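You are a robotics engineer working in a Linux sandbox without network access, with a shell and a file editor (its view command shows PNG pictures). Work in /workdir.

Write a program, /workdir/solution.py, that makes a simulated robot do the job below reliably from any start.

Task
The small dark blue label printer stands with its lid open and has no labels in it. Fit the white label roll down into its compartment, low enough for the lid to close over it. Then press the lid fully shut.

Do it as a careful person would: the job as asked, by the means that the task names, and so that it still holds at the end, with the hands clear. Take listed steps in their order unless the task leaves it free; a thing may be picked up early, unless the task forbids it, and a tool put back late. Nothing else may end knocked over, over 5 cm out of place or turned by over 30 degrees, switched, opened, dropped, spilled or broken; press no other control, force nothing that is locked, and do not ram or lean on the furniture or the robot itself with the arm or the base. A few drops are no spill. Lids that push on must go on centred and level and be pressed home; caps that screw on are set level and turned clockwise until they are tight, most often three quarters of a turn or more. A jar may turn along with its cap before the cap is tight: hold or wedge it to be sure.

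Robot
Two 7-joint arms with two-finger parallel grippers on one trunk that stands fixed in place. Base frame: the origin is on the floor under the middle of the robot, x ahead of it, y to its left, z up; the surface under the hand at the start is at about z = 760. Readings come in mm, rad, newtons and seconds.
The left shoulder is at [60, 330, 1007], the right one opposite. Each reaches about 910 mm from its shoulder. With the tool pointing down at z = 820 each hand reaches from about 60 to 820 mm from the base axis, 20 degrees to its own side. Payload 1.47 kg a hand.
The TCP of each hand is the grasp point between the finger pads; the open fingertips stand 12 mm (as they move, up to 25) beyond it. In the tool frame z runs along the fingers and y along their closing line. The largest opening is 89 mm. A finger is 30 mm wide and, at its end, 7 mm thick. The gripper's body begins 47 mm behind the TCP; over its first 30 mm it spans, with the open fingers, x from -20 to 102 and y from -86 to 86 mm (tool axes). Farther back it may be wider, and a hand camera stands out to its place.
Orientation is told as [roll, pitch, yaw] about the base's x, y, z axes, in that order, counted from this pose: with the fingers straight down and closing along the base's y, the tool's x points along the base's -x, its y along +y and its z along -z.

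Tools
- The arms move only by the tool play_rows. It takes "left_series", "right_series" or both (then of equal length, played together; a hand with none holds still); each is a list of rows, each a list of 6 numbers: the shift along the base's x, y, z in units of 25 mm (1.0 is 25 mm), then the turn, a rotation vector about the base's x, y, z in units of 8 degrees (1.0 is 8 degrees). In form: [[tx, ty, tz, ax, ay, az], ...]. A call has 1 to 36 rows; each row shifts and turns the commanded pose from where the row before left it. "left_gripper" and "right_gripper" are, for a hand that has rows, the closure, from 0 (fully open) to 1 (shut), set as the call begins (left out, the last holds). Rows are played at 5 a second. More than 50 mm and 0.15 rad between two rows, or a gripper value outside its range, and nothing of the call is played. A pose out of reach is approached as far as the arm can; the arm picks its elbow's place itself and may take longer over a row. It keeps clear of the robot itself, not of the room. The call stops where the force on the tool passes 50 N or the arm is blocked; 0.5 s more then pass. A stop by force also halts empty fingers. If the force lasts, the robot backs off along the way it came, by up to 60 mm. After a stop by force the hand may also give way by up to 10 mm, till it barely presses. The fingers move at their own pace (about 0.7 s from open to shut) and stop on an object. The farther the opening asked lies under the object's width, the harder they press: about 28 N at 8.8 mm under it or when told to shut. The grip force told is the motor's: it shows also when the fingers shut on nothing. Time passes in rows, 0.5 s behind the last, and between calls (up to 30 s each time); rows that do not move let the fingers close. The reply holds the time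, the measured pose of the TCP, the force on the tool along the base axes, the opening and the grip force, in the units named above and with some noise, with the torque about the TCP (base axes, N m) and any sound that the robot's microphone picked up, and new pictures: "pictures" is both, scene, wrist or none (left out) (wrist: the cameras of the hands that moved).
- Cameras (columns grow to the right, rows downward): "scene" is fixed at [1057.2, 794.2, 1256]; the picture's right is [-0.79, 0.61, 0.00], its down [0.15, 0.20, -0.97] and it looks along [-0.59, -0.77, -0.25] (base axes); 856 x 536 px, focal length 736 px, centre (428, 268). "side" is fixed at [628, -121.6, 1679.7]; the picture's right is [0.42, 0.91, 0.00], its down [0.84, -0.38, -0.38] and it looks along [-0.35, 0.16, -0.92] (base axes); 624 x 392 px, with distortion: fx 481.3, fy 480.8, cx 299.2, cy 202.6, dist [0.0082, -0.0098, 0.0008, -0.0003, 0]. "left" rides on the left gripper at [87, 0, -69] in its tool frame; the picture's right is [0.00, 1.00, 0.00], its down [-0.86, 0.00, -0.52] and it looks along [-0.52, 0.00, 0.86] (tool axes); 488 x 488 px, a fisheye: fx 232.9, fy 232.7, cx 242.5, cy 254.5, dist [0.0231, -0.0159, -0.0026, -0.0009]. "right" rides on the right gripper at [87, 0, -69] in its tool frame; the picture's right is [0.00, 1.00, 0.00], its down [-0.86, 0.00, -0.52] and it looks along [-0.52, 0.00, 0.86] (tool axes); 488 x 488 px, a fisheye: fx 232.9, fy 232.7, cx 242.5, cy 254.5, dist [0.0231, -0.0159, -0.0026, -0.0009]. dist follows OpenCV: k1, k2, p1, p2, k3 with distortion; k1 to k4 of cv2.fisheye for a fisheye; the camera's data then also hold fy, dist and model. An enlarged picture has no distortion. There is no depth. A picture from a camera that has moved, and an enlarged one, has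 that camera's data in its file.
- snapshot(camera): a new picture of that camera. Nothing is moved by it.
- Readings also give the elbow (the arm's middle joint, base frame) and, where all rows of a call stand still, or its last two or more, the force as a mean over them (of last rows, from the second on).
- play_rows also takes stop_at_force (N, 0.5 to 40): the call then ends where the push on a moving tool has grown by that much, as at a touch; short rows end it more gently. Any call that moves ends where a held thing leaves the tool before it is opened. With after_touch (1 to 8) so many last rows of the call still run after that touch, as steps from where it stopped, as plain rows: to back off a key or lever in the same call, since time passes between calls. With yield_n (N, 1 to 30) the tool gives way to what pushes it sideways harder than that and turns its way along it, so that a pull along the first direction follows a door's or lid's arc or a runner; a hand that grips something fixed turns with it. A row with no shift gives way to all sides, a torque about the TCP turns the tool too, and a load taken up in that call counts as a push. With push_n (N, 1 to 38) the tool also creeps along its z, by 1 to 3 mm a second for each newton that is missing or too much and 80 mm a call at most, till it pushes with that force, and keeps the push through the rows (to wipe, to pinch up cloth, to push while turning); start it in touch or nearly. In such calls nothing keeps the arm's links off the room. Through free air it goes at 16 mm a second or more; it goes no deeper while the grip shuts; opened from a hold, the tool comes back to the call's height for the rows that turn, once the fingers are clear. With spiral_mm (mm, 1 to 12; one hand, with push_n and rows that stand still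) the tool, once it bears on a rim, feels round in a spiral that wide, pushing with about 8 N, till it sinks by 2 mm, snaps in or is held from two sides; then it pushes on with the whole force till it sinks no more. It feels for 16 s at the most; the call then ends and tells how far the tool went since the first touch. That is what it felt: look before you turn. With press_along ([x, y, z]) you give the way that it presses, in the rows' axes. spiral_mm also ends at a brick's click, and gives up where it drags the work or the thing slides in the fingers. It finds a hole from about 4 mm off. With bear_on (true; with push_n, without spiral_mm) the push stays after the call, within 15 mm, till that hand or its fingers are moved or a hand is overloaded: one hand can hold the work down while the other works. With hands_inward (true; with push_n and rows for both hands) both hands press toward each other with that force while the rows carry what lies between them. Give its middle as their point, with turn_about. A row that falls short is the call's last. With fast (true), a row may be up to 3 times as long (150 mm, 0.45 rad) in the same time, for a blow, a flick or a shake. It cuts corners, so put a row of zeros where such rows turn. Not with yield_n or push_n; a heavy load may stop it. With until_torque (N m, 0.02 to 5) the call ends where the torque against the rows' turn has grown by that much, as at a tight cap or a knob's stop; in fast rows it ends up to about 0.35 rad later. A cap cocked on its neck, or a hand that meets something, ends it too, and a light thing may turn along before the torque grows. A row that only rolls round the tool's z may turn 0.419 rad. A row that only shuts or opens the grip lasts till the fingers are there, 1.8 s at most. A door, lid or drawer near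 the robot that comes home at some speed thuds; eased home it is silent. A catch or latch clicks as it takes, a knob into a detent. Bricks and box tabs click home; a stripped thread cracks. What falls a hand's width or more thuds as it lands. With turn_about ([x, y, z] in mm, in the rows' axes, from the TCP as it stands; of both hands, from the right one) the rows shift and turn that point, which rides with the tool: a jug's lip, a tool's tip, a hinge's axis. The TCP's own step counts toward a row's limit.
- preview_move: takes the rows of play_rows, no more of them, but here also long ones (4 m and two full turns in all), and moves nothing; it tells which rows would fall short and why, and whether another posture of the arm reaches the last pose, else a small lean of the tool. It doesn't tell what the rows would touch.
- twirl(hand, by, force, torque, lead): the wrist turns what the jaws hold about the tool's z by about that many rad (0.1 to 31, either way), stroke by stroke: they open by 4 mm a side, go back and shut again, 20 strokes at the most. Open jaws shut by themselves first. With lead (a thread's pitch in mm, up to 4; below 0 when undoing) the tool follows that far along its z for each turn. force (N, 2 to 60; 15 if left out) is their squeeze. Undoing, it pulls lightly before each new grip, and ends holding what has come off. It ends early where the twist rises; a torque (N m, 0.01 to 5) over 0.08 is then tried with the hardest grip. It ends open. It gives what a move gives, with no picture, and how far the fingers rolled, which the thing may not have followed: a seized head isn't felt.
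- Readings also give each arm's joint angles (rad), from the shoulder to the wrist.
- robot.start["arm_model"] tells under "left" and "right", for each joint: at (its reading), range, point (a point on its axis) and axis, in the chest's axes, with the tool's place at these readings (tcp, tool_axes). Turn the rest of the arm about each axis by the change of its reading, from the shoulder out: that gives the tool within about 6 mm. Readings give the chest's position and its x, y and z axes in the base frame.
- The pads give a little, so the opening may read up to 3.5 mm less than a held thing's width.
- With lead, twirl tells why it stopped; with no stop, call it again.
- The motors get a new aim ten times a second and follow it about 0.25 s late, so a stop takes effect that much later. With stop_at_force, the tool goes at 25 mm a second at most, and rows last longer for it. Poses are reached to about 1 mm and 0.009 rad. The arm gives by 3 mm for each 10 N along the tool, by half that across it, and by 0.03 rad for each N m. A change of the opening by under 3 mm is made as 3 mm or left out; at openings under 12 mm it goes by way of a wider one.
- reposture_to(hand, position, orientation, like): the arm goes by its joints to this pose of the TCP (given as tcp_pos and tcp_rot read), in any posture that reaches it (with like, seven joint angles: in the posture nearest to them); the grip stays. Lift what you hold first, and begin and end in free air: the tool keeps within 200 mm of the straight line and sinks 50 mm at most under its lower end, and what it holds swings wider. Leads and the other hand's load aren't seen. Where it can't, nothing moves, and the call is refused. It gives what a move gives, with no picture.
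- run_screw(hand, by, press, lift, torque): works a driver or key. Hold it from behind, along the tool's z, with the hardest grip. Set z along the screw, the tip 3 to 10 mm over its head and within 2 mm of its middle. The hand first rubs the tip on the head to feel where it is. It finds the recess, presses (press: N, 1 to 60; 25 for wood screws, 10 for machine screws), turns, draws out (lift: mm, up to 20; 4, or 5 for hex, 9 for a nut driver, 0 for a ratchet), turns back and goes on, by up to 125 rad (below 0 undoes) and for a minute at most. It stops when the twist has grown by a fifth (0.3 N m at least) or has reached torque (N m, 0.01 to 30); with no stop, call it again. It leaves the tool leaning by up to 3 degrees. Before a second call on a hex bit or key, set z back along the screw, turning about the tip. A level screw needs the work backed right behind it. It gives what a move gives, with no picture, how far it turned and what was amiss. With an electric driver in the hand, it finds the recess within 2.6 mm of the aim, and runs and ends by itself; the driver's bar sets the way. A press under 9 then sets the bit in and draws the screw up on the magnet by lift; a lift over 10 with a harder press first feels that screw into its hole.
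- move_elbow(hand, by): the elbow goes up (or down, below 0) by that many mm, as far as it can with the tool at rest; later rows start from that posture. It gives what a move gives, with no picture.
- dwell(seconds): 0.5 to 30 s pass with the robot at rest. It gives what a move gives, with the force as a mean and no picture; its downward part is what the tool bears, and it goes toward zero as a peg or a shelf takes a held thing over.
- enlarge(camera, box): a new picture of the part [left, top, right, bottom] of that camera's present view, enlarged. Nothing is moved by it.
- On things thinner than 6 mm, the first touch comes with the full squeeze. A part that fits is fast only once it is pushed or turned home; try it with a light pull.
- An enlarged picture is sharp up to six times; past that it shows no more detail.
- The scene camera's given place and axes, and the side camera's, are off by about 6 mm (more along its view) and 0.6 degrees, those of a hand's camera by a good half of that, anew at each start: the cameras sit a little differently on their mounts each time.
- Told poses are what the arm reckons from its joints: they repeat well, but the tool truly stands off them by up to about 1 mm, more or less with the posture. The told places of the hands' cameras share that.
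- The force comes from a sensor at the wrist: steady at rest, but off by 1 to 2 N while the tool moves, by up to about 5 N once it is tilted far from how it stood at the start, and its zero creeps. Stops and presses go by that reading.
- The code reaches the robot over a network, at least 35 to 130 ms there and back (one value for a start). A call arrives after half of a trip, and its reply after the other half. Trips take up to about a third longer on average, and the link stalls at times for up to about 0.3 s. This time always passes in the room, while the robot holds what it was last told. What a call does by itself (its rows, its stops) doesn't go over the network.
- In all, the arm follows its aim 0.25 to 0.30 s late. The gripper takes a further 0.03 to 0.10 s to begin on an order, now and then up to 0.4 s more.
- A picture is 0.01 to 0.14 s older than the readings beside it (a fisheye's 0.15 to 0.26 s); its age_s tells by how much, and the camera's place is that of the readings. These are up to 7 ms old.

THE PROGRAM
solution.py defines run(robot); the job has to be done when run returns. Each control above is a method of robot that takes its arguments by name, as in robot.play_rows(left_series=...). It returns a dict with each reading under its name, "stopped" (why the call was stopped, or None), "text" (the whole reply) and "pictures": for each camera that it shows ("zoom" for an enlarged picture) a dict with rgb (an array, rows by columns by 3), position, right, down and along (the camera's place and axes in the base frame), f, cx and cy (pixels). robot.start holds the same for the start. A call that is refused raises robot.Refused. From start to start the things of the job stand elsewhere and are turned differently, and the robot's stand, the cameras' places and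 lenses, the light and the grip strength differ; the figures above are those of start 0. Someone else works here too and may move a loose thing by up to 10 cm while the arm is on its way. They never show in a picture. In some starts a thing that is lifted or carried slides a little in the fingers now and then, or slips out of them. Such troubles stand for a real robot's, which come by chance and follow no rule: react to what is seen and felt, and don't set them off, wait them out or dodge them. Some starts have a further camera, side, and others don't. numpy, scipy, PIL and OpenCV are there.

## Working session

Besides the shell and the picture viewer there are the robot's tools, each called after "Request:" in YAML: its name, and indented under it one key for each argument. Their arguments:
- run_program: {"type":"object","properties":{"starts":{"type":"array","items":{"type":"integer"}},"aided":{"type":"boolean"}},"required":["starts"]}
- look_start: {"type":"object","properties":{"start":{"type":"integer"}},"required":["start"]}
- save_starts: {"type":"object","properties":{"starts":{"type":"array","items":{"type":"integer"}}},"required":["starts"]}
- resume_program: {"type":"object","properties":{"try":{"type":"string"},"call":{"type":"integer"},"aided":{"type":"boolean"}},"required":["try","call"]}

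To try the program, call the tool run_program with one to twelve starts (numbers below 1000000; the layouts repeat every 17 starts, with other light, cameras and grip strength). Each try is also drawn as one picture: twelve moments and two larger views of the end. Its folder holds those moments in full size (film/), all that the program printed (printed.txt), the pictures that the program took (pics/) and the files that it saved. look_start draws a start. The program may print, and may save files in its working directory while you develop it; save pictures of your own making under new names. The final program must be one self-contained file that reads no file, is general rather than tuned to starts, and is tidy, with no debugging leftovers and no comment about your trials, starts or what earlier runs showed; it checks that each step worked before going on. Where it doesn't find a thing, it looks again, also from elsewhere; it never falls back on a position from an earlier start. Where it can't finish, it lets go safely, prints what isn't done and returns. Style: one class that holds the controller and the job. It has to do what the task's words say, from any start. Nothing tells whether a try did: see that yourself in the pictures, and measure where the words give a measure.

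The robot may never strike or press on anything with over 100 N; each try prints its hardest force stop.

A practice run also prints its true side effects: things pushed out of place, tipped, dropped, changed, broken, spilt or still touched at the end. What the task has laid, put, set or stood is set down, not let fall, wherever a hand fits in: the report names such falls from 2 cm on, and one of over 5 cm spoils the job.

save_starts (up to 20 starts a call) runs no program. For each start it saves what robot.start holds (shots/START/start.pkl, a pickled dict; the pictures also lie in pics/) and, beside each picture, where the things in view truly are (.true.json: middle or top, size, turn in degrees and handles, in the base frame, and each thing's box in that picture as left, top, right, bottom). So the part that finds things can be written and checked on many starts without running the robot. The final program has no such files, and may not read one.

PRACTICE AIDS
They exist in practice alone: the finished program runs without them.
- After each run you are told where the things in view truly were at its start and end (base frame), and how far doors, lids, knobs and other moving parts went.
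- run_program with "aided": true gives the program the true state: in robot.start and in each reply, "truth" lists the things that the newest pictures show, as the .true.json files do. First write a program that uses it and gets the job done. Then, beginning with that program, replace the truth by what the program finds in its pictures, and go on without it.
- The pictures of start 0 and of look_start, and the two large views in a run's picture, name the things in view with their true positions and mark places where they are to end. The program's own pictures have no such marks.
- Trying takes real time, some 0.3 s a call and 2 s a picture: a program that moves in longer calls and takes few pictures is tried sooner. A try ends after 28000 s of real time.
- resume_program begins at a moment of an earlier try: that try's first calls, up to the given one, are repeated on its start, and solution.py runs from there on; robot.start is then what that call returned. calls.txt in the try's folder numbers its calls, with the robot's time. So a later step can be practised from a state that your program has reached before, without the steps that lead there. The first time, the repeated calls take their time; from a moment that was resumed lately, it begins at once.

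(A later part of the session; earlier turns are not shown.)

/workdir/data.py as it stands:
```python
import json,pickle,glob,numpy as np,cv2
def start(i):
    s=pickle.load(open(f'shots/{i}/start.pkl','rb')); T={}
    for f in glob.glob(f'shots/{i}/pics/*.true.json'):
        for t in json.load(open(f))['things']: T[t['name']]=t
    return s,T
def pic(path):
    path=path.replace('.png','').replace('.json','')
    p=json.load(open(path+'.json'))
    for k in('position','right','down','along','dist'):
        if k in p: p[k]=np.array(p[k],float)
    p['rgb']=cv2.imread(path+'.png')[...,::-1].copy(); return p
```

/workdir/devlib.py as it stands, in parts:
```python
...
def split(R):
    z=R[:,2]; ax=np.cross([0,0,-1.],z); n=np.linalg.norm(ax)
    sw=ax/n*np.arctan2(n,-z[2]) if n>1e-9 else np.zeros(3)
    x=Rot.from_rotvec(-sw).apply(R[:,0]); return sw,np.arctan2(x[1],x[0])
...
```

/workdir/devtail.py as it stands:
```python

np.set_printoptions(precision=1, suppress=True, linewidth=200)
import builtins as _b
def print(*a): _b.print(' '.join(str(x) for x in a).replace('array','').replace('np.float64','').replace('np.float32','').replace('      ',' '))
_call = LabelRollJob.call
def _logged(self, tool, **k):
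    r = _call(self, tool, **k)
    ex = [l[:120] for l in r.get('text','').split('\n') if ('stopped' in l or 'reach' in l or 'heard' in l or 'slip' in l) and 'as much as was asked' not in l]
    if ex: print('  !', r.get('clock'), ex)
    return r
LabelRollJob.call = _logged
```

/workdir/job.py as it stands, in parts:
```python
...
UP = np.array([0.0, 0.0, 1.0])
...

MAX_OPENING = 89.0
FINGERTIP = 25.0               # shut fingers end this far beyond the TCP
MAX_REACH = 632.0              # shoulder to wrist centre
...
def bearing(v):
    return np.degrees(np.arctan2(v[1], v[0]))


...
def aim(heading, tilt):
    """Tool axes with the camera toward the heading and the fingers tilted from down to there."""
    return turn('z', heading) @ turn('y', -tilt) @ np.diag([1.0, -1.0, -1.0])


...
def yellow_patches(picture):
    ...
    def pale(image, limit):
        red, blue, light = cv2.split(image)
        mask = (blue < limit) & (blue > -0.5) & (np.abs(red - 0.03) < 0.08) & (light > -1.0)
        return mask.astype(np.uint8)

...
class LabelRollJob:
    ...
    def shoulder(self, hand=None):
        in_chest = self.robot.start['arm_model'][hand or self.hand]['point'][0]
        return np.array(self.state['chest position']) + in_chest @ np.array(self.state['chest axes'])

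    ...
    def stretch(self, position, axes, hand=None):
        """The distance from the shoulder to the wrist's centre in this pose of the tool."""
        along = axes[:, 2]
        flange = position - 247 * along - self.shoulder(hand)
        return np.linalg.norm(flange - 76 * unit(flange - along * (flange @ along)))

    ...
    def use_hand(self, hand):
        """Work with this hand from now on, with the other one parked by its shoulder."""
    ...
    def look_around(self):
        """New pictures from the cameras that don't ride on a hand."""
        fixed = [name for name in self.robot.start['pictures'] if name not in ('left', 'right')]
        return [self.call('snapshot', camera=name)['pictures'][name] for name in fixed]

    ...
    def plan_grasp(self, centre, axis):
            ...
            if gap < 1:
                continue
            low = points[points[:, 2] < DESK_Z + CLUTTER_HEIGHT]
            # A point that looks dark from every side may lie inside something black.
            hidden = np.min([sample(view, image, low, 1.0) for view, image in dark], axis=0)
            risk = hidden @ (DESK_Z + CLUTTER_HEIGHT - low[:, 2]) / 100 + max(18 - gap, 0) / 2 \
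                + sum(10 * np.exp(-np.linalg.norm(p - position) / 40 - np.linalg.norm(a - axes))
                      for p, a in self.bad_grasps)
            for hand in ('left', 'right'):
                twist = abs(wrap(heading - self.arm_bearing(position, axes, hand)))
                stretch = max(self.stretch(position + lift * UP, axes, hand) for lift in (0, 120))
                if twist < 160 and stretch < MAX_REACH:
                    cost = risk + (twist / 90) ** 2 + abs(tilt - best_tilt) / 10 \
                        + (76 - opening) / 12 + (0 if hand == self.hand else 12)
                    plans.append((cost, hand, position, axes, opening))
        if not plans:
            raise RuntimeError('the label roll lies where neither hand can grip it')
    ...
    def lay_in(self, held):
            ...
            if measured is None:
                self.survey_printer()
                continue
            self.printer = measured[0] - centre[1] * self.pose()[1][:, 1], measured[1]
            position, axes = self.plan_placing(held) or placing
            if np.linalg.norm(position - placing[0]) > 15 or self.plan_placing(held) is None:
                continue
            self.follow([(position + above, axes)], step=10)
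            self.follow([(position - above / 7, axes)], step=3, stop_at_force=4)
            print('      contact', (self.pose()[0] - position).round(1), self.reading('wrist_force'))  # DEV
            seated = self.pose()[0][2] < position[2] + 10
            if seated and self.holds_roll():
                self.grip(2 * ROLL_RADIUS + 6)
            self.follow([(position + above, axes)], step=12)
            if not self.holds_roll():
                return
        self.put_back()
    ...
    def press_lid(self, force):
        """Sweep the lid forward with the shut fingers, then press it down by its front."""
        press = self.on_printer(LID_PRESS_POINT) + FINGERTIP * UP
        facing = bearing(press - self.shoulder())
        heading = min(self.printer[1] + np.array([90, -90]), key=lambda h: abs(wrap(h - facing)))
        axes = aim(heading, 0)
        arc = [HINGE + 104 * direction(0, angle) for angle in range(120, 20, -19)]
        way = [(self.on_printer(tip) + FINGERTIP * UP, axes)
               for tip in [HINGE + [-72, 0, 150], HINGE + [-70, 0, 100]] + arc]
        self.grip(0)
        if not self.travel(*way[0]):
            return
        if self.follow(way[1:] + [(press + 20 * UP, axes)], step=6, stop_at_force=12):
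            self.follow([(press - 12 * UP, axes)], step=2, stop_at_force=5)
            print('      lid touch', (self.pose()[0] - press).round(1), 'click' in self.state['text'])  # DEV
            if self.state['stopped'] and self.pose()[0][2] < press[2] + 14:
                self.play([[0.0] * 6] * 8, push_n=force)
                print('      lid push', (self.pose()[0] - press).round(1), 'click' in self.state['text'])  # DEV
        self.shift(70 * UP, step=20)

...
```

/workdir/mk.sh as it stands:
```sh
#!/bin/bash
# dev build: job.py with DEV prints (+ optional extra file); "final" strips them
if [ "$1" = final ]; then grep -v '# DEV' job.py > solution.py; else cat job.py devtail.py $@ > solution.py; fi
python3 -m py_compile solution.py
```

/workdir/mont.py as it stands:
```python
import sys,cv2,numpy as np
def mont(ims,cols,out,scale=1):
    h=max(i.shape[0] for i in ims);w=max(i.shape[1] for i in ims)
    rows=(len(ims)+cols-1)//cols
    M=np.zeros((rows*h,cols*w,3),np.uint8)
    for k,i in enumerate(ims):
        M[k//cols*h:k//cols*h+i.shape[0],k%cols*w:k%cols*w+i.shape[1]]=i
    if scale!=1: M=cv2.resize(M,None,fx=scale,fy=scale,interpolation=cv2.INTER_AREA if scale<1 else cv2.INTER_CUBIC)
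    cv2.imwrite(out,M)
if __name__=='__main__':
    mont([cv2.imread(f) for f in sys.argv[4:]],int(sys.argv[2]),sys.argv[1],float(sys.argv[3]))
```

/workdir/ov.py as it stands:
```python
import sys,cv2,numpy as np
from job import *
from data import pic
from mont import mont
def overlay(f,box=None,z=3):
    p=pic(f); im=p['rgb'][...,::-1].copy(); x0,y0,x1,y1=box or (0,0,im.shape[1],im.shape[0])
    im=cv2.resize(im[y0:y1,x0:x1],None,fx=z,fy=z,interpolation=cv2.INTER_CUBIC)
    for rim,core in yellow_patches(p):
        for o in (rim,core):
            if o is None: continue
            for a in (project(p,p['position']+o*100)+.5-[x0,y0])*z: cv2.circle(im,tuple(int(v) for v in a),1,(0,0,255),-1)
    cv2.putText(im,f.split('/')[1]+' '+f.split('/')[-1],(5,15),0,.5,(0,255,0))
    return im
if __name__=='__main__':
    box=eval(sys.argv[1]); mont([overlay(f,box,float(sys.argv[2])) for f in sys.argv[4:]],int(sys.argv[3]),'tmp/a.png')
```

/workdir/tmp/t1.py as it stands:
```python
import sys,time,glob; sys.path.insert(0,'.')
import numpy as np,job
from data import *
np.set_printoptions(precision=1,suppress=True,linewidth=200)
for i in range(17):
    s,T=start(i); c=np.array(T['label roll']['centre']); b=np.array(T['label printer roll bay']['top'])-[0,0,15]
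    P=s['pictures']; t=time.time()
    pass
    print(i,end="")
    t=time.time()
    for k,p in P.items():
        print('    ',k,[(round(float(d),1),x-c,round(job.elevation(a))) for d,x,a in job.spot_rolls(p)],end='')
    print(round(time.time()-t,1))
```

View /workdir/tmp/a.png

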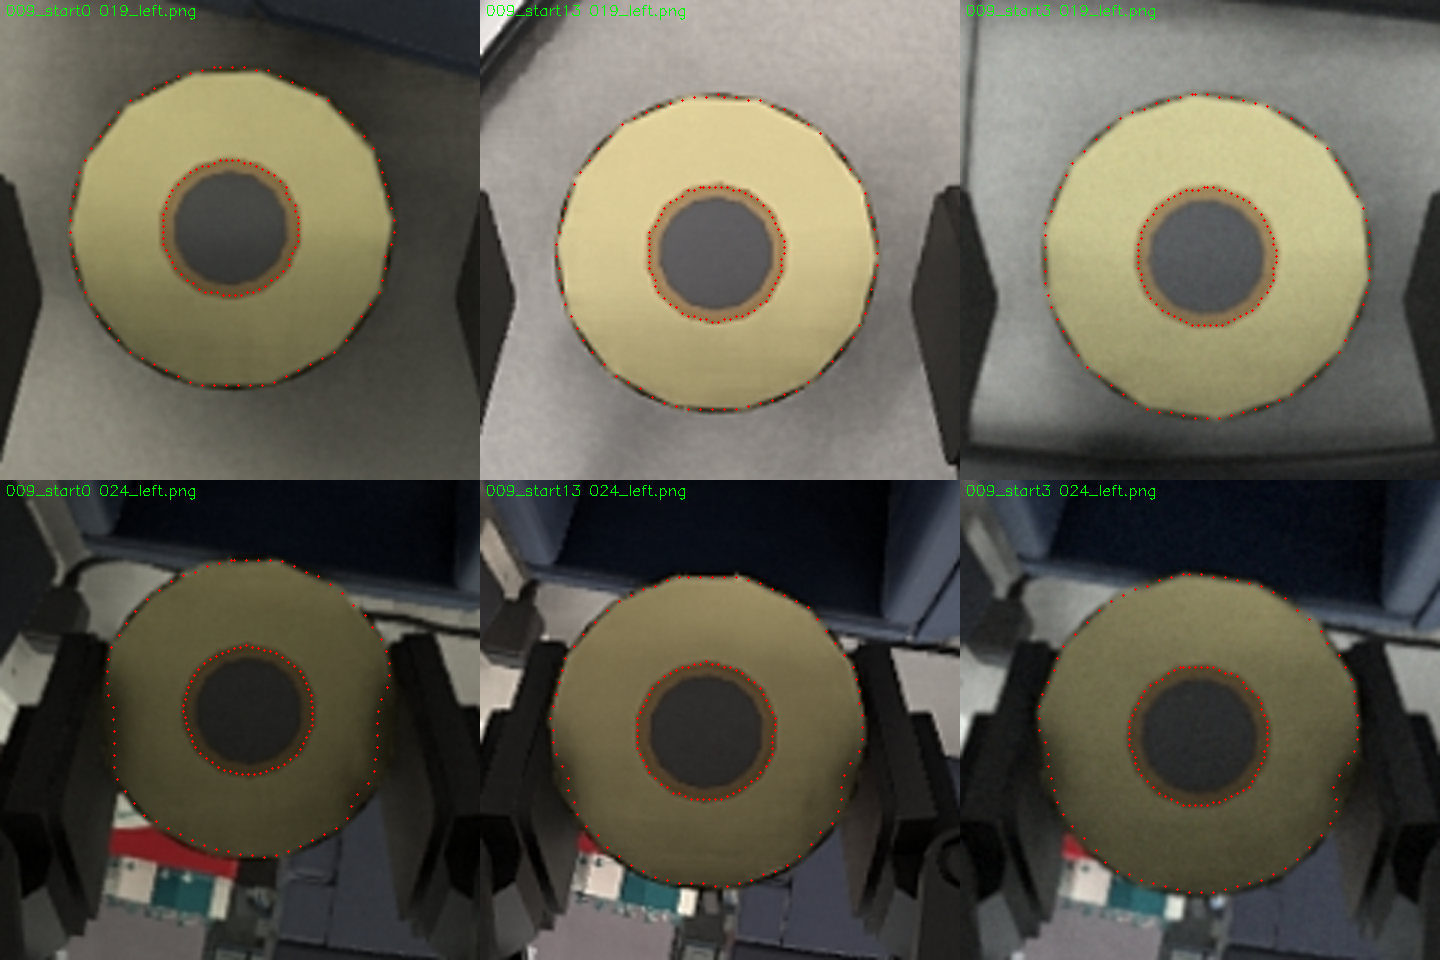

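```bash
cd /workdir && sed -i 's/& (light > -1.0)/\& (light > -1.9)/' job.py && python3 ov.py "(160,230,320,390)" 3 3 $(for s in 0 13 3; do ls runs/009_start$s/pics/*left.png | sed -n 6p; done) && python3 tmp/t1.py | sed 's/array//g' | cut -c1-260
```

```text
0     scene [(1.5, ([3.2, 8.6, 0.5]), 90)]     right [(0.9, ([-1.8, -7.9,  0.4]), 90)]     left [(0.9, ([-4.5,  2.2,  1. ]), 90), (3.0, ([326.8,  68.4,   0.9]), 90)]     side [(0.9, ([-2.7,  5. ,  0.6]), 90)]1.0
1     scene [(1.1, ([  9.4, -10.1,   0.6]), 90)]     right [(1.5, ([ 3.7, -2.3,  0.2]), 90)]     left [(1.1, ([-3.4, -2.7,  0.1]), 90)]     side [(0.6, ([ 1.1, -6. ,  0.5]), 90)]1.1
2     scene [(1.2, ([ 9.4, -7. , -0.5]), 90)]     right []     left [(2.3, ([-1.9, -9.2, -0.5]), 90), (3.5, ([56.6, 42.5, -0.3]), 90)]     side [(0.7, ([ 3.3, -0.7, -0.5]), 90)]0.8
3     scene [(2.1, ([-13.6,  -5.3,   1. ]), 90)]     right [(2.9, ([  5. , -10.1,   0.8]), 90)]     left [(2.7, ([ 8. , -4.9,  1.2]), 90)]     side [(0.6, ([0.2, 1.4, 0.5]), 90)]0.8
4     scene [(1.5, ([-3.6, -2.5,  0.6]), 90)]     right [(2.7, ([7.6, 6.5, 0.8]), 90)]     left [(1.6, ([0.2, 0. , 0.3]), 90), (3.5, ([249.5, -16.1,   0.7]), 90)]     side [(0.4, ([-11.7,   1.6,   0.5]), 90), (3.1, ([-334.5, -427.7,    0.5]), 90)]1.5
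5     scene [(1.7, ([1.4, 1.6, 0.6]), 90), (2.6, ([-55.3,  36.4,  -4.3]), 0)]     right [(1.5, ([-6.7, -8.4,  0.7]), 90)]     left [(0.9, ([ 0.7, -4.2,  0.7]), 90)]     side [(0.6, ([-3.4, -1.4,  0.5]), 90)]1.6
6     scene [(2.2, ([ 4.6, -1.9,  0.5]), 90)]     right [(2.1, ([-5.2,  4.5,  0.7]), 90)]     left [(1.2, ([-2.8,  2.4,  0.3]), 90)]     side [(0.3, ([2.7, 0.4, 0.5]), 90)]0.8
7     scene [(1.1, ([ 19.2, -13.7,   0.6]), 90)]     right [(0.7, ([-4.4,  0.9,  0.4]), 90)]     left [(0.8, ([-3.6,  0.4,  0.6]), 90)]     side [(0.5, ([-2.6, -4.6,  0.5]), 90)]1.0
8     scene [(1.7, ([1.3, 1. , 0.6]), 90)]     right [(1.3, ([1.9, 8.6, 0.6]), 90)]     left [(1.1, ([ 0.2, -0.5,  0.5]), 90)]     side [(0.4, ([-3.2,  3. ,  0.5]), 90)]0.9
9     scene [(1.6, ([-14.7,  11.7,   0.5]), 90)]     right [(1.3, ([-0.4, -4.6,  0.3]), 90)]     left [(0.8, ([4.8, 1.5, 0.5]), 90)]     side [(0.5, ([ 2.3, -3.9,  0.5]), 90)]1.2
10     scene [(1.7, ([-7.6, -3. ,  0.7]), 90)]     right [(1.0, ([2.3, 0.8, 0.5]), 90)]     left [(1.1, ([-5.8,  3.2,  0.8]), 90)]     side [(0.5, ([0.3, 1.6, 0.5]), 90)]0.9
11     scene [(1.5, ([ 4.1, 11.4,  0.5]), 90)]     right [(1.4, ([-2.7, -6.1,  0.5]), 90)]     left [(1.3, ([-1.9, -2.3,  0.3]), 90)]     side [(0.5, ([-5.2, -2.8,  0.5]), 90)]0.8
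12     scene [(1.8, ([-1.1,  1.2,  0.7]), 90)]     right []     left [(1.3, ([ 2.6, -4.8,  0.4]), 90)]     side [(0.4, ([ 8.1, -1.6,  0.5]), 90)]0.7
13     scene [(1.8, ([ 0.5, 14.5,  0.6]), 90)]     right []     left [(1.0, ([ 2.6, -2.5,  0.4]), 90)]     side [(0.5, ([-4.9, -7. ,  0.5]), 90)]1.0
14     scene [(2.2, ([-1.3,  2.8,  0.7]), 90)]     right []     left [(1.0, ([-1.9, -3.5,  0.4]), 90)]     side [(0.7, ([-1.3,  3.1,  0.5]), 90)]1.1
15     scene [(1.7, ([7. , 2.2, 0.5]), 90)]     right []     left [(1.4, ([1.5, 0.1, 0.3]), 90), (2.7, ([179.6,  16.2,   0.8]), 90)]     side [(0.5, ([1.8, 2.2, 0.5]), 90)]0.9
16     scene [(1.2, ([-0.5,  5.1,  0.5]), 90)]     right []     left [(0.9, ([-3.9, -0.8,  0.5]), 90), (2.5, ([139.5,  34.4,   0.2]), 90)]     side [(0.4, ([ 0.7, -6. ,  0.5]), 90)]1.0
```

View /workdir/tmp/a.png

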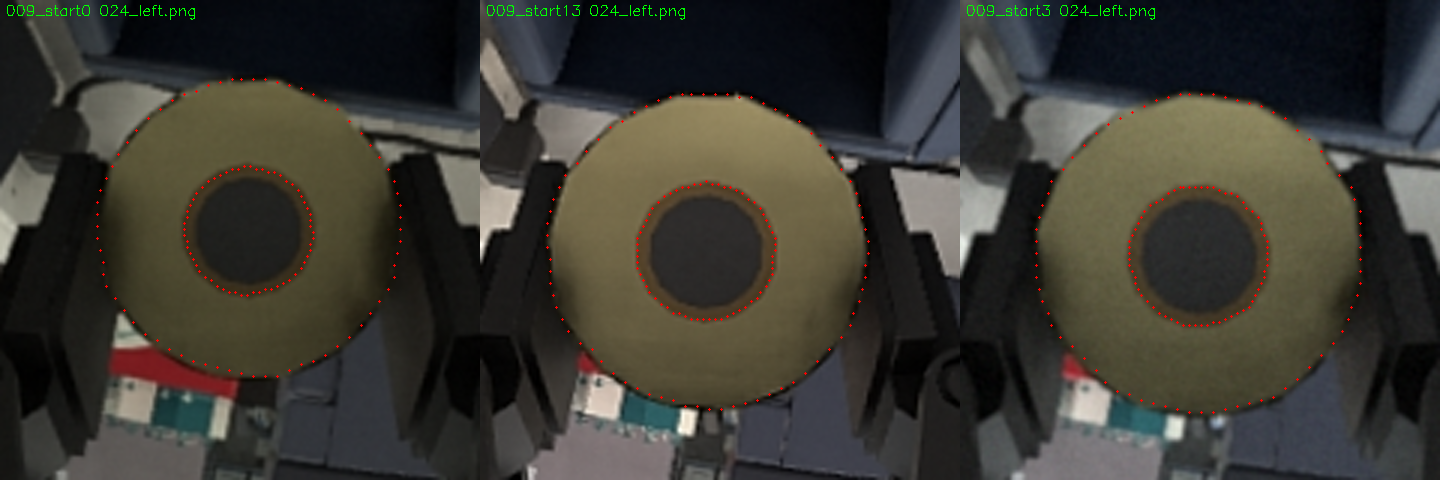

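```bash
cd /workdir && python3 - <<'E'
s=open('job.py').read()
s=s.replace('''        facing = bearing(press - self.shoulder())
''','''        if self.stretch(press + 70 * UP, aim(0, 0)) > MAX_REACH:
            self.use_hand(min(HANDS, key=lambda hand: np.linalg.norm(press - self.shoulder(hand))))
        facing = bearing(press - self.shoulder())
''')
s=s.replace("MAX_OPENING = 89.0","HANDS = ('left', 'right')\nMAX_OPENING = 89.0").replace("if name not in ('left', 'right')]","if name not in HANDS]").replace("for hand in ('left', 'right'):","for hand in HANDS:")
open('job.py','w').write(s)
E
./mk.sh
```

```text
(no output)
```

Request:
run_program:
  starts: [18,19,20,21,22,23,24,25]

```text
start 18: the program ran to its end; ended at 84 s after 37 calls; force stops 0; side effects: none; picture: runs/010_start18/film.png
truly, at the start (base frame, mm): label roll middle [581.0, 173.0, 788.0], turned 93.0 degrees; label printer roll bay top [513.0, -30.0, 775.0], turned 90.0 degrees; label printer cover middle [427.0, -30.0, 887.0], turned to 105.0 degrees (shut 0.0, open 105.0); label printer plug middle [395.0, 110.0, 805.0], turned 90.0 degrees; card scanner plug middle [395.0, -210.0, 805.0], turned 90.0 degrees; label printer cord middle [431.0, 55.0, 768.0]; tablet dock middle [530.0, 350.0, 787.0], turned 90.0 degrees; label printer print key middle [598.0, -15.0, 823.0], slid to -0.0 (shut 0.0, open 2.0); label printer middle [598.0, -30.0, 795.0], turned 90.0 degrees; copier plug middle [395.0, -380.0, 805.0], turned 90.0 degrees; tablet dock plug middle [395.0, 480.0, 805.0], turned 90.0 degrees
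truly, at the end (base frame, mm): label roll middle [508.0, -28.0, 799.0], turned 178.0 degrees; label printer roll bay top [513.0, -30.0, 775.0], turned 90.0 degrees; label printer cover middle [512.0, -30.0, 842.0], turned to -0.0 degrees (shut 0.0, open 105.0); label printer print key middle [599.0, -15.0, 823.0], slid to -0.0 (shut 0.0, open 2.0); label printer middle [598.0, -30.0, 795.0], turned 90.0 degrees; label printer cord middle [431.0, 55.0, 768.0]; label printer plug middle [395.0, 110.0, 805.0], turned 90.0 degrees; card scanner cord middle [637.0, -202.0, 764.0]; card scanner plug middle [395.0, -210.0, 805.0], turned 90.0 degrees; copier plug middle [395.0, -380.0, 805.0], turned 90.0 degrees; card scanner middle [903.0, -90.0, 796.0], turned 90.0 degrees; card scanner scan key middle [928.0, -88.0, 823.0], slid to -0.0 (shut 0.0, open 2.0); expired licence middle [870.0, 150.0, 760.0], turned 85.0 degrees; banded bundle of forms middle [150.0, -670.0, 992.0], turned 90.0 degrees; tablet dock middle [530.0, 350.0, 787.0], turned 90.0 degrees; copier cord middle [540.0, -422.0, 767.0]
truly, parts that move: label printer cover turns from 0 (shut) to 105 (open) degrees: 105 at the start, -0 to 105 on the way, -0 at the end; label printer print key slides from 0 (shut) to 2 (open) mm: -0 at the start, -0 to -0 on the way, -0 at the end; card scanner scan key slides from 0 (shut) to 2 (open) mm: -0 at the start, -0 to -0 on the way, -0 at the end
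 fit_printer [512.  -28.2 766.8] 0.0 0.98
 bay white 0.00 yellow 0.00
 confirm [581. 166. 788.] [((0.6), ([581.5, 173.9, 792. ]), ([-0.,  0.,  1.]))]
 grasp cost 0.1 left [569. 174. 813.] 0 45 76
 near [581.5 173.9 792. ] [((0.6), ([580.6, 173.7, 792.4]), ([ 0., -0.,  1.]))]
 held [-4.3  0.3 22.5] [ 0.7 -0.  -0.7] 0.21 True
 held [-2.5  1.2 22.9] [ 0.7 -0.  -0.8] 0.49 True
 fit_printer [513.7 -23.3 763.1] -0.3 0.9
 contact [-0.8 -0.6 -4.3] [-1.9, -0.4, -0.5]
 fit_printer [512.1 -28.1 767. ] -0.0 0.93
 bay white 0.39 yellow 0.03
 lid touch [ 0.5 -0.9 -2.5] False
  ! 75.8 ['heard: click']
 lid push [ 2.9 -1.6 -8.1] True
 lamp 113
Done: the roll lies in its bay and the lid is latched.

start 19: the program ran to its end; ended at 84 s after 37 calls; force stops 0; side effects: none; picture: runs/010_start19/film.png
truly, at the start (base frame, mm): label roll middle [824.0, 130.0, 789.0], turned -171.0 degrees; label printer roll bay top [513.0, -80.0, 775.0], turned 90.0 degrees; label printer cover middle [427.0, -80.0, 887.0], turned to 105.0 degrees (shut 0.0, open 105.0); card scanner plug middle [395.0, -260.0, 805.0], turned 90.0 degrees; label printer plug middle [395.0, 60.0, 805.0], turned 90.0 degrees; label printer print key middle [598.0, -65.0, 823.0], slid to -0.0 (shut 0.0, open 2.0); label printer middle [597.0, -80.0, 795.0], turned 90.0 degrees; copier plug middle [395.0, -430.0, 805.0], turned 90.0 degrees; label printer cord middle [431.0, 5.0, 768.0]; tablet dock middle [530.0, 300.0, 787.0], turned 90.0 degrees; card scanner cord middle [637.0, -252.0, 764.0]; tablet dock plug middle [395.0, 430.0, 805.0], turned 90.0 degrees; tablet dock cord middle [438.0, 392.0, 767.0]; copier cord middle [540.0, -473.0, 767.0]
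truly, at the end (base frame, mm): label roll middle [509.0, -78.0, 799.0], turned -3.0 degrees; label printer roll bay top [513.0, -80.0, 775.0], turned 90.0 degrees; label printer cover middle [512.0, -80.0, 842.0], turned to -0.0 degrees (shut 0.0, open 105.0); label printer print key middle [598.0, -65.0, 823.0], slid to -0.0 (shut 0.0, open 2.0); label printer middle [598.0, -80.0, 795.0], turned 90.0 degrees; label printer cord middle [431.0, 5.0, 768.0]; card scanner cord middle [637.0, -252.0, 764.0]; label printer plug middle [395.0, 60.0, 805.0], turned 90.0 degrees; card scanner plug middle [395.0, -260.0, 805.0], turned 90.0 degrees; copier plug middle [395.0, -430.0, 805.0], turned 90.0 degrees; card scanner middle [902.0, -140.0, 796.0], turned 90.0 degrees; card scanner scan key middle [928.0, -138.0, 823.0], slid to -0.0 (shut 0.0, open 2.0); expired licence middle [870.0, 100.0, 760.0], turned 85.0 degrees; tablet dock middle [530.0, 300.0, 787.0], turned 90.0 degrees; copier cord middle [540.0, -473.0, 767.0]; banded bundle of forms middle [150.0, -720.0, 992.0], turned 90.0 degrees
truly, parts that move: label printer cover turns from 0 (shut) to 105 (open) degrees: 105 at the start, -0 to 105 on the way, -0 at the end; label printer print key slides from 0 (shut) to 2 (open) mm: -0 at the start, -0 to -0 on the way, -0 at the end; card scanner scan key slides from 0 (shut) to 2 (open) mm: -0 at the start, -0 to -0 on the way, -0 at the end
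 fit_printer [514.9 -83.7 761.9] -0.1 0.98
 bay white 0.00 yellow 0.00
 confirm [811. 136. 788.] [((0.7), ([826.2, 128. , 788.3]), ([ 0., -0.,  1.]))]
 grasp cost 0.0 left [814. 131. 809.] -15 45 76
 near [826.2 128.  788.3] [((0.5), ([826.2, 128.1, 788.7]), ([0., 0., 1.]))]
 held [-5.5 -0.8 23.6] [ 0.7 -0.  -0.7] 0.31 True
 held [-8.3  1.3 33.8] [ 0.5 -0.  -0.8] 0.52 True
 fit_printer [514.1 -78.8 759.1] -0.1 0.84
 contact [-0.  -0.7 -5.5] [-0.2, -0.9, 0.6]
 fit_printer [514.6 -83.8 762.1] -0.1 0.94
 bay white 0.36 yellow 0.05
 lid touch [ 0.5 -0.4  1.4] False
  ! 75.8 ['heard: click']
 lid push [ 2.1 -1.1 -3.8] True
 lamp 86
Done: the roll lies in its bay and the lid is latched.

start 20: the program ran to its end; ended at 89 s after 38 calls; force stops 0; side effects: none; picture: runs/010_start20/film.png
truly, at the start (base frame, mm): label roll middle [685.0, 253.0, 788.0], turned 94.0 degrees; label printer roll bay top [563.0, -130.0, 775.0], turned 90.0 degrees; label printer cover middle [477.0, -130.0, 887.0], turned to 105.0 degrees (shut 0.0, open 105.0); card scanner plug middle [445.0, -310.0, 805.0], turned 90.0 degrees; label printer plug middle [445.0, 10.0, 805.0], turned 90.0 degrees; label printer cord middle [481.0, -45.0, 768.0]; label printer middle [648.0, -130.0, 795.0], turned 90.0 degrees; label printer print key middle [648.0, -115.0, 823.0], slid to -0.0 (shut 0.0, open 2.0); copier plug middle [445.0, -480.0, 805.0], turned 90.0 degrees; tablet dock plug middle [445.0, 380.0, 805.0], turned 90.0 degrees; tablet dock middle [580.0, 250.0, 787.0], turned 90.0 degrees
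truly, at the end (base frame, mm): label roll middle [558.0, -128.0, 799.0], turned 178.0 degrees; label printer roll bay top [564.0, -130.0, 775.0], turned 90.0 degrees; label printer cover middle [563.0, -130.0, 842.0], turned to -0.0 degrees (shut 0.0, open 105.0); label printer print key middle [649.0, -115.0, 823.0], slid to -0.0 (shut 0.0, open 2.0); label printer middle [648.0, -130.0, 795.0], turned 90.0 degrees; card scanner cord middle [687.0, -302.0, 764.0]; label printer cord middle [482.0, -45.0, 768.0]; card scanner plug middle [445.0, -310.0, 805.0], turned 90.0 degrees; label printer plug middle [445.0, 10.0, 805.0], turned 90.0 degrees; copier plug middle [445.0, -480.0, 805.0], turned 90.0 degrees; card scanner middle [953.0, -190.0, 796.0], turned 90.0 degrees; tablet dock plug middle [445.0, 380.0, 805.0], turned 90.0 degrees; card scanner scan key middle [978.0, -188.0, 823.0], slid to -0.0 (shut 0.0, open 2.0); copier cord middle [590.0, -522.0, 767.0]; expired licence middle [920.0, 50.0, 760.0], turned 85.0 degrees; tablet dock cord middle [488.0, 342.0, 767.0]
truly, parts that move: label printer cover turns from 0 (shut) to 105 (open) degrees: 105 at the start, -0 to 105 on the way, -0 at the end; label printer print key slides from 0 (shut) to 2 (open) mm: -0 at the start, -0 to -0 on the way, -0 at the end; card scanner scan key slides from 0 (shut) to 2 (open) mm: -0 at the start, -0 to -0 on the way, -0 at the end
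 fit_printer [ 565.2 -127.5  765.4] -0.0 0.98
 bay white 0.00 yellow 0.00
 confirm [682. 253. 788.] [((0.5), ([687.2, 257.4, 790.7]), ([ 0., -0.,  1.]))]
 grasp cost 0.0 left [674. 257. 811.] 0 45 76
 near [687.2 257.4 790.7] [((0.4), ([686. , 257.6, 791. ]), ([0., 0., 1.]))]
 held [-4.5 -0.5 21.9] [ 0.7 -0.  -0.7] 0.18 True
 held [-1.8 -3.4 23.8] [ 0.6 -0.  -0.8] 0.42 True
 fit_printer [ 559.8 -122.9  761.3] -0.1 0.88
 contact [-0.8  0.2 -4.9] [0.1, 0.1, 0.6]
 fit_printer [ 565.5 -127.4  764.9] -0.2 0.93
 bay white 0.39 yellow 0.03
  ! 79.2 ['heard: click']
 lid touch [ 1.1 -0.7 -5.2] True
 lid push [ 3.4  0.1 -6.9] False
 lamp 117
Done: the roll lies in its bay and the lid is latched.

start 21: the program ran to its end; ended at 85 s after 37 calls; force stops 0; side effects: none; picture: runs/010_start21/film.png
truly, at the start (base frame, mm): label roll middle [632.0, 190.0, 788.0], turned 97.0 degrees; label printer roll bay top [513.0, -80.0, 775.0], turned 90.0 degrees; label printer cover middle [427.0, -80.0, 887.0], turned to 105.0 degrees (shut 0.0, open 105.0); label printer plug middle [395.0, 60.0, 805.0], turned 90.0 degrees; label printer cord middle [431.0, 5.0, 768.0]; card scanner plug middle [395.0, -260.0, 805.0], turned 90.0 degrees; tablet dock middle [530.0, 300.0, 787.0], turned 90.0 degrees; tablet dock contact pins middle [510.0, 300.0, 774.0], slid to -0.0 (shut 0.0, open 3.0); label printer print key middle [598.0, -65.0, 823.0], slid to -0.0 (shut 0.0, open 2.0); label printer middle [598.0, -80.0, 795.0], turned 90.0 degrees; tablet dock plug middle [395.0, 430.0, 805.0], turned 90.0 degrees; tablet dock cord middle [438.0, 392.0, 767.0]
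truly, at the end (base frame, mm): label roll middle [507.0, -78.0, 799.0], turned 178.0 degrees; label printer roll bay top [513.0, -80.0, 775.0], turned 90.0 degrees; label printer cover middle [512.0, -80.0, 842.0], turned to -0.0 degrees (shut 0.0, open 105.0); label printer print key middle [598.0, -65.0, 823.0], slid to -0.0 (shut 0.0, open 2.0); label printer middle [598.0, -80.0, 795.0], turned 90.0 degrees; label printer cord middle [431.0, 5.0, 768.0]; label printer plug middle [395.0, 60.0, 805.0], turned 90.0 degrees; card scanner cord middle [637.0, -252.0, 764.0]; card scanner plug middle [395.0, -260.0, 805.0], turned 90.0 degrees; copier plug middle [395.0, -430.0, 805.0], turned 90.0 degrees; card scanner middle [903.0, -140.0, 796.0], turned 90.0 degrees; card scanner scan key middle [928.0, -138.0, 823.0], slid to -0.0 (shut 0.0, open 2.0); expired licence middle [870.0, 100.0, 760.0], turned 85.0 degrees; tablet dock middle [530.0, 300.0, 787.0], turned 90.0 degrees; tablet dock contact pins middle [510.0, 300.0, 774.0], slid to -0.0 (shut 0.0, open 3.0); copier cord middle [540.0, -472.0, 767.0]
truly, parts that move: label printer cover turns from 0 (shut) to 105 (open) degrees: 105 at the start, -0 to 105 on the way, -0 at the end; tablet dock contact pins slides from 0 (shut) to 3 (open) mm: -0 at the start, -0 to -0 on the way, -0 at the end; label printer print key slides from 0 (shut) to 2 (open) mm: -0 at the start, -0 to -0 on the way, -0 at the end; card scanner scan key slides from 0 (shut) to 2 (open) mm: -0 at the start, -0 to -0 on the way, -0 at the end
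 fit_printer [511.  -80.1 758.2] 0.4 0.98
 bay white 0.00 yellow 0.00
 confirm [631. 186. 789.] [((0.4), ([631.1, 189.3, 786.5]), ([ 0., -0.,  1.]))]
 grasp cost 0.0 left [619. 193. 807.] -15 45 76
 near [631.1 189.3 786.5] [((0.5), ([631.6, 188.9, 786. ]), ([ 0., -0.,  1.]))]
 held [-6.9 -0.  24.9] [ 0.7 -0.  -0.7] 0.2 True
 held [-4.2  3.8 27.8] [ 0.7 -0.  -0.8] 0.49 True
 fit_printer [516.1 -79.  757.6] -0.1 0.85
 contact [-0.9  0.2 -3.9] [0.2, -0.2, 0.1]
 fit_printer [511.2 -80.4 758.1] 0.3 0.95
 bay white 0.39 yellow 0.02
  ! 75.2 ['heard: click']
 lid touch [ 0.  -0.6  2.5] True
 lid push [ 1.9 -2.1  1. ] False
 lamp 95
Done: the roll lies in its bay and the lid is latched.

start 22: the program ran to its end; ended at 87 s after 37 calls; force stops 0; side effects: none; picture: runs/010_start22/film.png
truly, at the start (base frame, mm): label roll middle [512.0, 128.0, 788.0], turned -23.0 degrees; label printer roll bay top [513.0, -80.0, 775.0], turned 90.0 degrees; label printer cover middle [427.0, -80.0, 887.0], turned to 105.0 degrees (shut 0.0, open 105.0); card scanner plug middle [395.0, -260.0, 805.0], turned 90.0 degrees; label printer plug middle [395.0, 60.0, 805.0], turned 90.0 degrees; label printer cord middle [431.0, 5.0, 768.0]; copier plug middle [395.0, -430.0, 805.0], turned 90.0 degrees; label printer middle [598.0, -80.0, 795.0], turned 90.0 degrees; label printer print key middle [598.0, -65.0, 823.0], slid to -0.0 (shut 0.0, open 2.0); tablet dock middle [530.0, 300.0, 787.0], turned 90.0 degrees
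truly, at the end (base frame, mm): label roll middle [513.0, -76.0, 799.0], turned -4.0 degrees; label printer roll bay top [513.0, -80.0, 775.0], turned 90.0 degrees; label printer cover middle [512.0, -80.0, 842.0], turned to -0.0 degrees (shut 0.0, open 105.0); label printer print key middle [598.0, -65.0, 823.0], slid to -0.0 (shut 0.0, open 2.0); label printer middle [598.0, -80.0, 795.0], turned 90.0 degrees; label printer cord middle [431.0, 5.0, 768.0]; card scanner cord middle [637.0, -252.0, 764.0]; label printer plug middle [395.0, 60.0, 805.0], turned 90.0 degrees; card scanner plug middle [395.0, -260.0, 805.0], turned 90.0 degrees; copier plug middle [395.0, -430.0, 805.0], turned 90.0 degrees; card scanner middle [903.0, -140.0, 796.0], turned 90.0 degrees; card scanner scan key middle [928.0, -138.0, 823.0], slid to -0.0 (shut 0.0, open 2.0); expired licence middle [870.0, 100.0, 760.0], turned 85.0 degrees; tablet dock middle [530.0, 300.0, 787.0], turned 90.0 degrees; copier cord middle [540.0, -472.0, 767.0]; banded bundle of forms middle [150.0, -720.0, 992.0], turned 90.0 degrees
truly, parts that move: label printer cover turns from 0 (shut) to 105 (open) degrees: 105 at the start, -0 to 105 on the way, -0 at the end; label printer print key slides from 0 (shut) to 2 (open) mm: -0 at the start, -0 to -0 on the way, -0 at the end; tablet dock contact pins slides from 0 (shut) to 3 (open) mm: -0 at the start, -0 to -0 on the way, -0 at the end; card scanner scan key slides from 0 (shut) to 2 (open) mm: -0 at the start, -0 to -0 on the way, -0 at the end
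 fit_printer [511.1 -83.  757.8] -0.2 0.98
 bay white 0.00 yellow 0.00
 confirm [504. 132. 789.] [((0.6), ([512.3, 124.9, 787.3]), ([ 0., -0.,  1.]))]
 grasp cost 0.2 left [500. 125. 808.] 0 45 76
 near [512.3 124.9 787.3] [((0.4), ([514.2, 124.3, 787.1]), ([-0.,  0.,  1.]))]
 held [-5.9  0.  24. ] [ 0.7 -0.  -0.7] 0.17 True
 held [-5.7  5.9 26.6] [ 0.6  0.  -0.8] 0.45 True
 fit_printer [519.  -80.9 759.9] -0.2 0.72
 contact [-0.1 -0.2 -0.3] [-0.1, 0.2, 0.7]
 fit_printer [511.2 -83.  758.2] -0.2 0.95
 bay white 0.39 yellow 0.02
  ! 76.3 ['heard: click']
 lid touch [ 1.1 -0.1  2.2] True
 lid push [ 2.5 -0.3  0.8] False
 lamp 57
Done: the roll lies in its bay and the lid is latched.

start 23: the program ran to its end; ended at 84 s after 37 calls; force stops 0; side effects: none; picture: runs/010_start23/film.png
truly, at the start (base frame, mm): label roll middle [671.0, 194.0, 788.0], turned -138.0 degrees; label printer roll bay top [463.0, -30.0, 775.0], turned 90.0 degrees; label printer cover middle [377.0, -30.0, 887.0], turned to 105.0 degrees (shut 0.0, open 105.0); label printer plug middle [345.0, 110.0, 805.0], turned 90.0 degrees; card scanner plug middle [345.0, -210.0, 805.0], turned 90.0 degrees; label printer cord middle [381.0, 55.0, 768.0]; label printer print key middle [548.0, -15.0, 823.0], slid to -0.0 (shut 0.0, open 2.0); label printer middle [547.0, -30.0, 795.0], turned 90.0 degrees; tablet dock middle [480.0, 350.0, 787.0], turned 90.0 degrees
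truly, at the end (base frame, mm): label roll middle [463.0, -28.0, 799.0], turned -2.0 degrees; label printer roll bay top [463.0, -30.0, 775.0], turned 90.0 degrees; label printer cover middle [462.0, -30.0, 842.0], turned to -0.0 degrees (shut 0.0, open 105.0); label printer print key middle [548.0, -15.0, 823.0], slid to -0.0 (shut 0.0, open 2.0); label printer middle [547.0, -30.0, 795.0], turned 90.0 degrees; label printer cord middle [381.0, 55.0, 768.0]; label printer plug middle [345.0, 110.0, 805.0], turned 90.0 degrees; card scanner cord middle [587.0, -202.0, 764.0]; card scanner plug middle [345.0, -210.0, 805.0], turned 90.0 degrees; copier plug middle [345.0, -380.0, 805.0], turned 90.0 degrees; card scanner middle [852.0, -90.0, 796.0], turned 90.0 degrees; card scanner scan key middle [878.0, -88.0, 823.0], slid to -0.0 (shut 0.0, open 2.0); expired licence middle [820.0, 150.0, 760.0], turned 85.0 degrees; tablet dock middle [480.0, 350.0, 787.0], turned 90.0 degrees; banded bundle of forms middle [100.0, -670.0, 992.0], turned 90.0 degrees; copier cord middle [490.0, -423.0, 767.0]
truly, parts that move: label printer cover turns from 0 (shut) to 105 (open) degrees: 105 at the start, -0 to 105 on the way, -0 at the end; label printer print key slides from 0 (shut) to 2 (open) mm: -0 at the start, -0 to -0 on the way, -0 at the end; card scanner scan key slides from 0 (shut) to 2 (open) mm: -0 at the start, -0 to -0 on the way, -0 at the end
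 fit_printer [461.5 -27.4 767.9] -0.1 0.96
 bay white 0.00 yellow 0.00
 confirm [675. 205. 789.] [((0.6), ([668.4, 196. , 793.2]), ([-0.,  0.,  1.]))]
 grasp cost 0.0 left [656. 199. 814.] -15 45 76
 near [668.4 196.  793.2] [((0.7), ([667.8, 196.5, 793. ]), ([ 0., -0.,  1.]))]
 held [-3.9 -0.9 22.1] [ 0.7 -0.  -0.7] 0.23 True
 held [-6.4 -4.2 26.1] [ 0.7 -0.  -0.8] 0.51 True
 fit_printer [459.7 -25.7 767.2] -0.2 0.82
 contact [-1.2  0.  -3.9] [-0.7, 2.0, -0.5]
 fit_printer [461.4 -27.5 767.8] -0.1 0.93
 bay white 0.40 yellow 0.03
  ! 74.0 ['heard: click']
 lid touch [-0.5 -0.7 -6.7] True
 lid push [ 2.5 -2.2 -8.7] False
 lamp 124
Done: the roll lies in its bay and the lid is latched.

start 24: the program ran to its end; ended at 84 s after 37 calls; force stops 0; side effects: none; picture: runs/010_start24/film.png
truly, at the start (base frame, mm): label roll middle [515.0, 165.0, 788.0], turned 0.0 degrees; label printer roll bay top [463.0, -30.0, 775.0], turned 90.0 degrees; label printer cover middle [377.0, -30.0, 887.0], turned to 105.0 degrees (shut 0.0, open 105.0); card scanner plug middle [345.0, -210.0, 805.0], turned 90.0 degrees; label printer plug middle [345.0, 110.0, 805.0], turned 90.0 degrees; label printer print key middle [548.0, -15.0, 823.0], slid to -0.0 (shut 0.0, open 2.0); label printer middle [548.0, -30.0, 795.0], turned 90.0 degrees; label printer cord middle [381.0, 55.0, 768.0]; copier plug middle [345.0, -380.0, 805.0], turned 90.0 degrees; tablet dock middle [480.0, 350.0, 787.0], turned 90.0 degrees; tablet dock contact pins middle [460.0, 350.0, 774.0], slid to -0.0 (shut 0.0, open 3.0); card scanner cord middle [587.0, -202.0, 764.0]; tablet dock plug middle [345.0, 480.0, 805.0], turned 90.0 degrees; copier cord middle [490.0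, -422.0, 767.0]; tablet dock cord middle [388.0, 442.0, 767.0]
truly, at the end (base frame, mm): label roll middle [460.0, -29.0, 799.0], turned 178.0 degrees; label printer roll bay top [463.0, -30.0, 775.0], turned 90.0 degrees; label printer cover middle [462.0, -30.0, 842.0], turned to -0.0 degrees (shut 0.0, open 105.0); label printer print key middle [548.0, -15.0, 823.0], slid to -0.0 (shut 0.0, open 2.0); label printer middle [548.0, -30.0, 795.0], turned 90.0 degrees; label printer cord middle [381.0, 55.0, 768.0]; label printer plug middle [345.0, 110.0, 805.0], turned 90.0 degrees; card scanner cord middle [587.0, -202.0, 764.0]; card scanner plug middle [345.0, -210.0, 805.0], turned 90.0 degrees; copier plug middle [345.0, -380.0, 805.0], turned 90.0 degrees; card scanner middle [853.0, -90.0, 796.0], turned 90.0 degrees; card scanner scan key middle [878.0, -88.0, 823.0], slid to -0.0 (shut 0.0, open 2.0); expired licence middle [820.0, 150.0, 760.0], turned 85.0 degrees; tablet dock middle [480.0, 350.0, 787.0], turned 90.0 degrees; tablet dock contact pins middle [460.0, 350.0, 774.0], slid to -0.0 (shut 0.0, open 3.0); banded bundle of forms middle [100.0, -670.0, 992.0], turned 90.0 degrees
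truly, parts that move: label printer cover turns from 0 (shut) to 105 (open) degrees: 105 at the start, -0 to 105 on the way, -0 at the end; label printer print key slides from 0 (shut) to 2 (open) mm: -0 at the start, -0 to -0 on the way, -0 at the end; tablet dock contact pins slides from 0 (shut) to 3 (open) mm: -0 at the start, -0 to -0 on the way, -0 at the end; card scanner scan key slides from 0 (shut) to 2 (open) mm: -0 at the start, -0 to -0 on the way, -0 at the end
 fit_printer [461.3 -27.8 763. ] -0.3 0.99
 bay white 0.00 yellow 0.00
 confirm [521. 167. 789.] [((0.5), ([513.3, 167.3, 789.5]), ([0., 0., 1.]))]
 grasp cost 0.0 left [501. 171. 810.] -15 45 76
 near [513.3 167.3 789.5] [((0.3), ([513. , 167.9, 789.5]), ([0., 0., 1.]))]
 held [-4.2 -0.  23.3] [ 0.7 -0.  -0.7] 0.19 True
 held [-1.3 -4.6 26.4] [ 0.7  0.  -0.7] 0.6 True
 fit_printer [458.7 -27.  762.5] -0.5 0.77
 contact [-0.6 -0.4 -5.5] [-0.1, -0.2, -0.7]
 fit_printer [461.6 -27.7 762.8] -0.4 0.94
 bay white 0.37 yellow 0.05
  ! 73.3 ['heard: click']
 lid touch [ 1.   0.5 -2.4] True
 lid push [ 3.4 -1.  -4. ] False
 lamp 95
Done: the roll lies in its bay and the lid is latched.

start 25: the program ran to its end; ended at 87 s after 37 calls; force stops 0; side effects: none; picture: runs/010_start25/film.png
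truly, at the start (base frame, mm): label roll middle [607.0, 152.0, 788.0], turned -163.0 degrees; label printer roll bay top [563.0, -30.0, 775.0], turned 90.0 degrees; label printer cover middle [477.0, -30.0, 887.0], turned to 105.0 degrees (shut 0.0, open 105.0); label printer plug middle [445.0, 110.0, 805.0], turned 90.0 degrees; card scanner plug middle [445.0, -210.0, 805.0], turned 90.0 degrees; label printer cord middle [481.0, 55.0, 768.0]; copier plug middle [445.0, -380.0, 805.0], turned 90.0 degrees
truly, at the end (base frame, mm): label roll middle [555.0, -27.0, 799.0], turned -4.0 degrees; label printer roll bay top [564.0, -30.0, 775.0], turned 90.0 degrees; label printer cover middle [563.0, -29.0, 842.0], turned to -0.0 degrees (shut 0.0, open 105.0); label printer print key middle [649.0, -15.0, 823.0], slid to -0.0 (shut 0.0, open 2.0); label printer middle [648.0, -30.0, 795.0], turned 90.0 degrees; label printer cord middle [482.0, 56.0, 768.0]; label printer plug middle [445.0, 110.0, 805.0], turned 90.0 degrees; card scanner cord middle [687.0, -202.0, 764.0]; card scanner plug middle [445.0, -210.0, 805.0], turned 90.0 degrees; card scanner middle [953.0, -90.0, 796.0], turned 90.0 degrees; copier plug middle [445.0, -380.0, 805.0], turned 90.0 degrees; card scanner scan key middle [978.0, -88.0, 823.0], slid to -0.0 (shut 0.0, open 2.0); banded bundle of forms middle [200.0, -670.0, 992.0], turned 90.0 degrees; expired licence middle [920.0, 150.0, 760.0], turned 85.0 degrees; tablet dock middle [580.0, 350.0, 787.0], turned 90.0 degrees; copier cord middle [590.0, -422.0, 767.0]
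truly, parts that move: label printer cover turns from 0 (shut) to 105 (open) degrees: 105 at the start, -0 to 105 on the way, -0 at the end; label printer print key slides from 0 (shut) to 2 (open) mm: -0 at the start, -0 to -0 on the way, -0 at the end; card scanner scan key slides from 0 (shut) to 2 (open) mm: -0 at the start, -0 to -0 on the way, -0 at the end
 fit_printer [565.2 -23.2 765.8] 0.1 0.95
 bay white 0.00 yellow 0.00
 confirm [606. 160. 789.] [((0.6), ([609. , 158.4, 791.1]), ([ 0., -0.,  1.]))]
 grasp cost 0.0 left [597. 162. 812.] -15 45 76
 near [609.  158.4 791.1] [((0.4), ([607.9, 158.6, 791.3]), ([-0., -0.,  1.]))]
 held [-3.6  0.  22.6] [ 0.7 -0.  -0.7] 0.2 True
 held [-2.1 -3.2 22.8] [ 0.7  0.  -0.7] 0.47 True
 fit_printer [560.1 -24.4 764. ] -0.5 0.87
 contact [-0.4 -0.4 -3.9] [0.1, -0.5, 0.3]
 fit_printer [566.  -22.9 765.5] -0.2 0.91
 bay white 0.37 yellow 0.04
  ! 77.0 ['heard: click']
 lid touch [ 1.1  0.1 -6.3] True
 lid push [ 3.2 -1.  -8. ] False
 lamp 105
Done: the roll lies in its bay and the lid is latched.
```

```bash
cd /workdir && python3 - <<'E'
s=open('job.py').read()
s=s.replace("(press - 12 * UP, axes)","(press - 19 * UP, axes)").replace("position - above / 7","position - above / 4").replace("press[2] + 14","press[2] + 16")
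open('job.py','w').write(s)
t=open('devtail.py').read()
t=t.replace("def print(*a): _b.print(","""_log=open('dev.log','w')
def print(*a):
    s=' '.join(str(x) for x in a).replace('array','').replace('np.float64','').replace('np.float32','').replace('      ',' ')
    _log.write(s+'\\n'); _log.flush()
    if not s.startswith(' ') or ('!' in s and 'click' not in s): _b.print(s)
def _unused(*a): _b.print(""")
t='\n'.join(l for l in t.split('\n') if not l.startswith('def _unused'))
open('devtail.py','w').write(t)
E
cat devtail.py; ./mk.sh
```

```text
np.set_printoptions(precision=1, suppress=True, linewidth=200)
import builtins as _b
_log=open('dev.log','w')
def print(*a):
    s=' '.join(str(x) for x in a).replace('array','').replace('np.float64','').replace('np.float32','').replace('      ',' ')
    _log.write(s+'\n'); _log.flush()
    if not s.startswith(' ') or ('!' in s and 'click' not in s): _b.print(s)
_call = LabelRollJob.call
def _logged(self, tool, **k):
    r = _call(self, tool, **k)
    ex = [l[:120] for l in r.get('text','').split('\n') if ('stopped' in l or 'reach' in l or 'heard' in l or 'slip' in l) and 'as much as was asked' not in l]
    if ex: print('  !', r.get('clock'), ex)
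    return r
LabelRollJob.call = _logged
```

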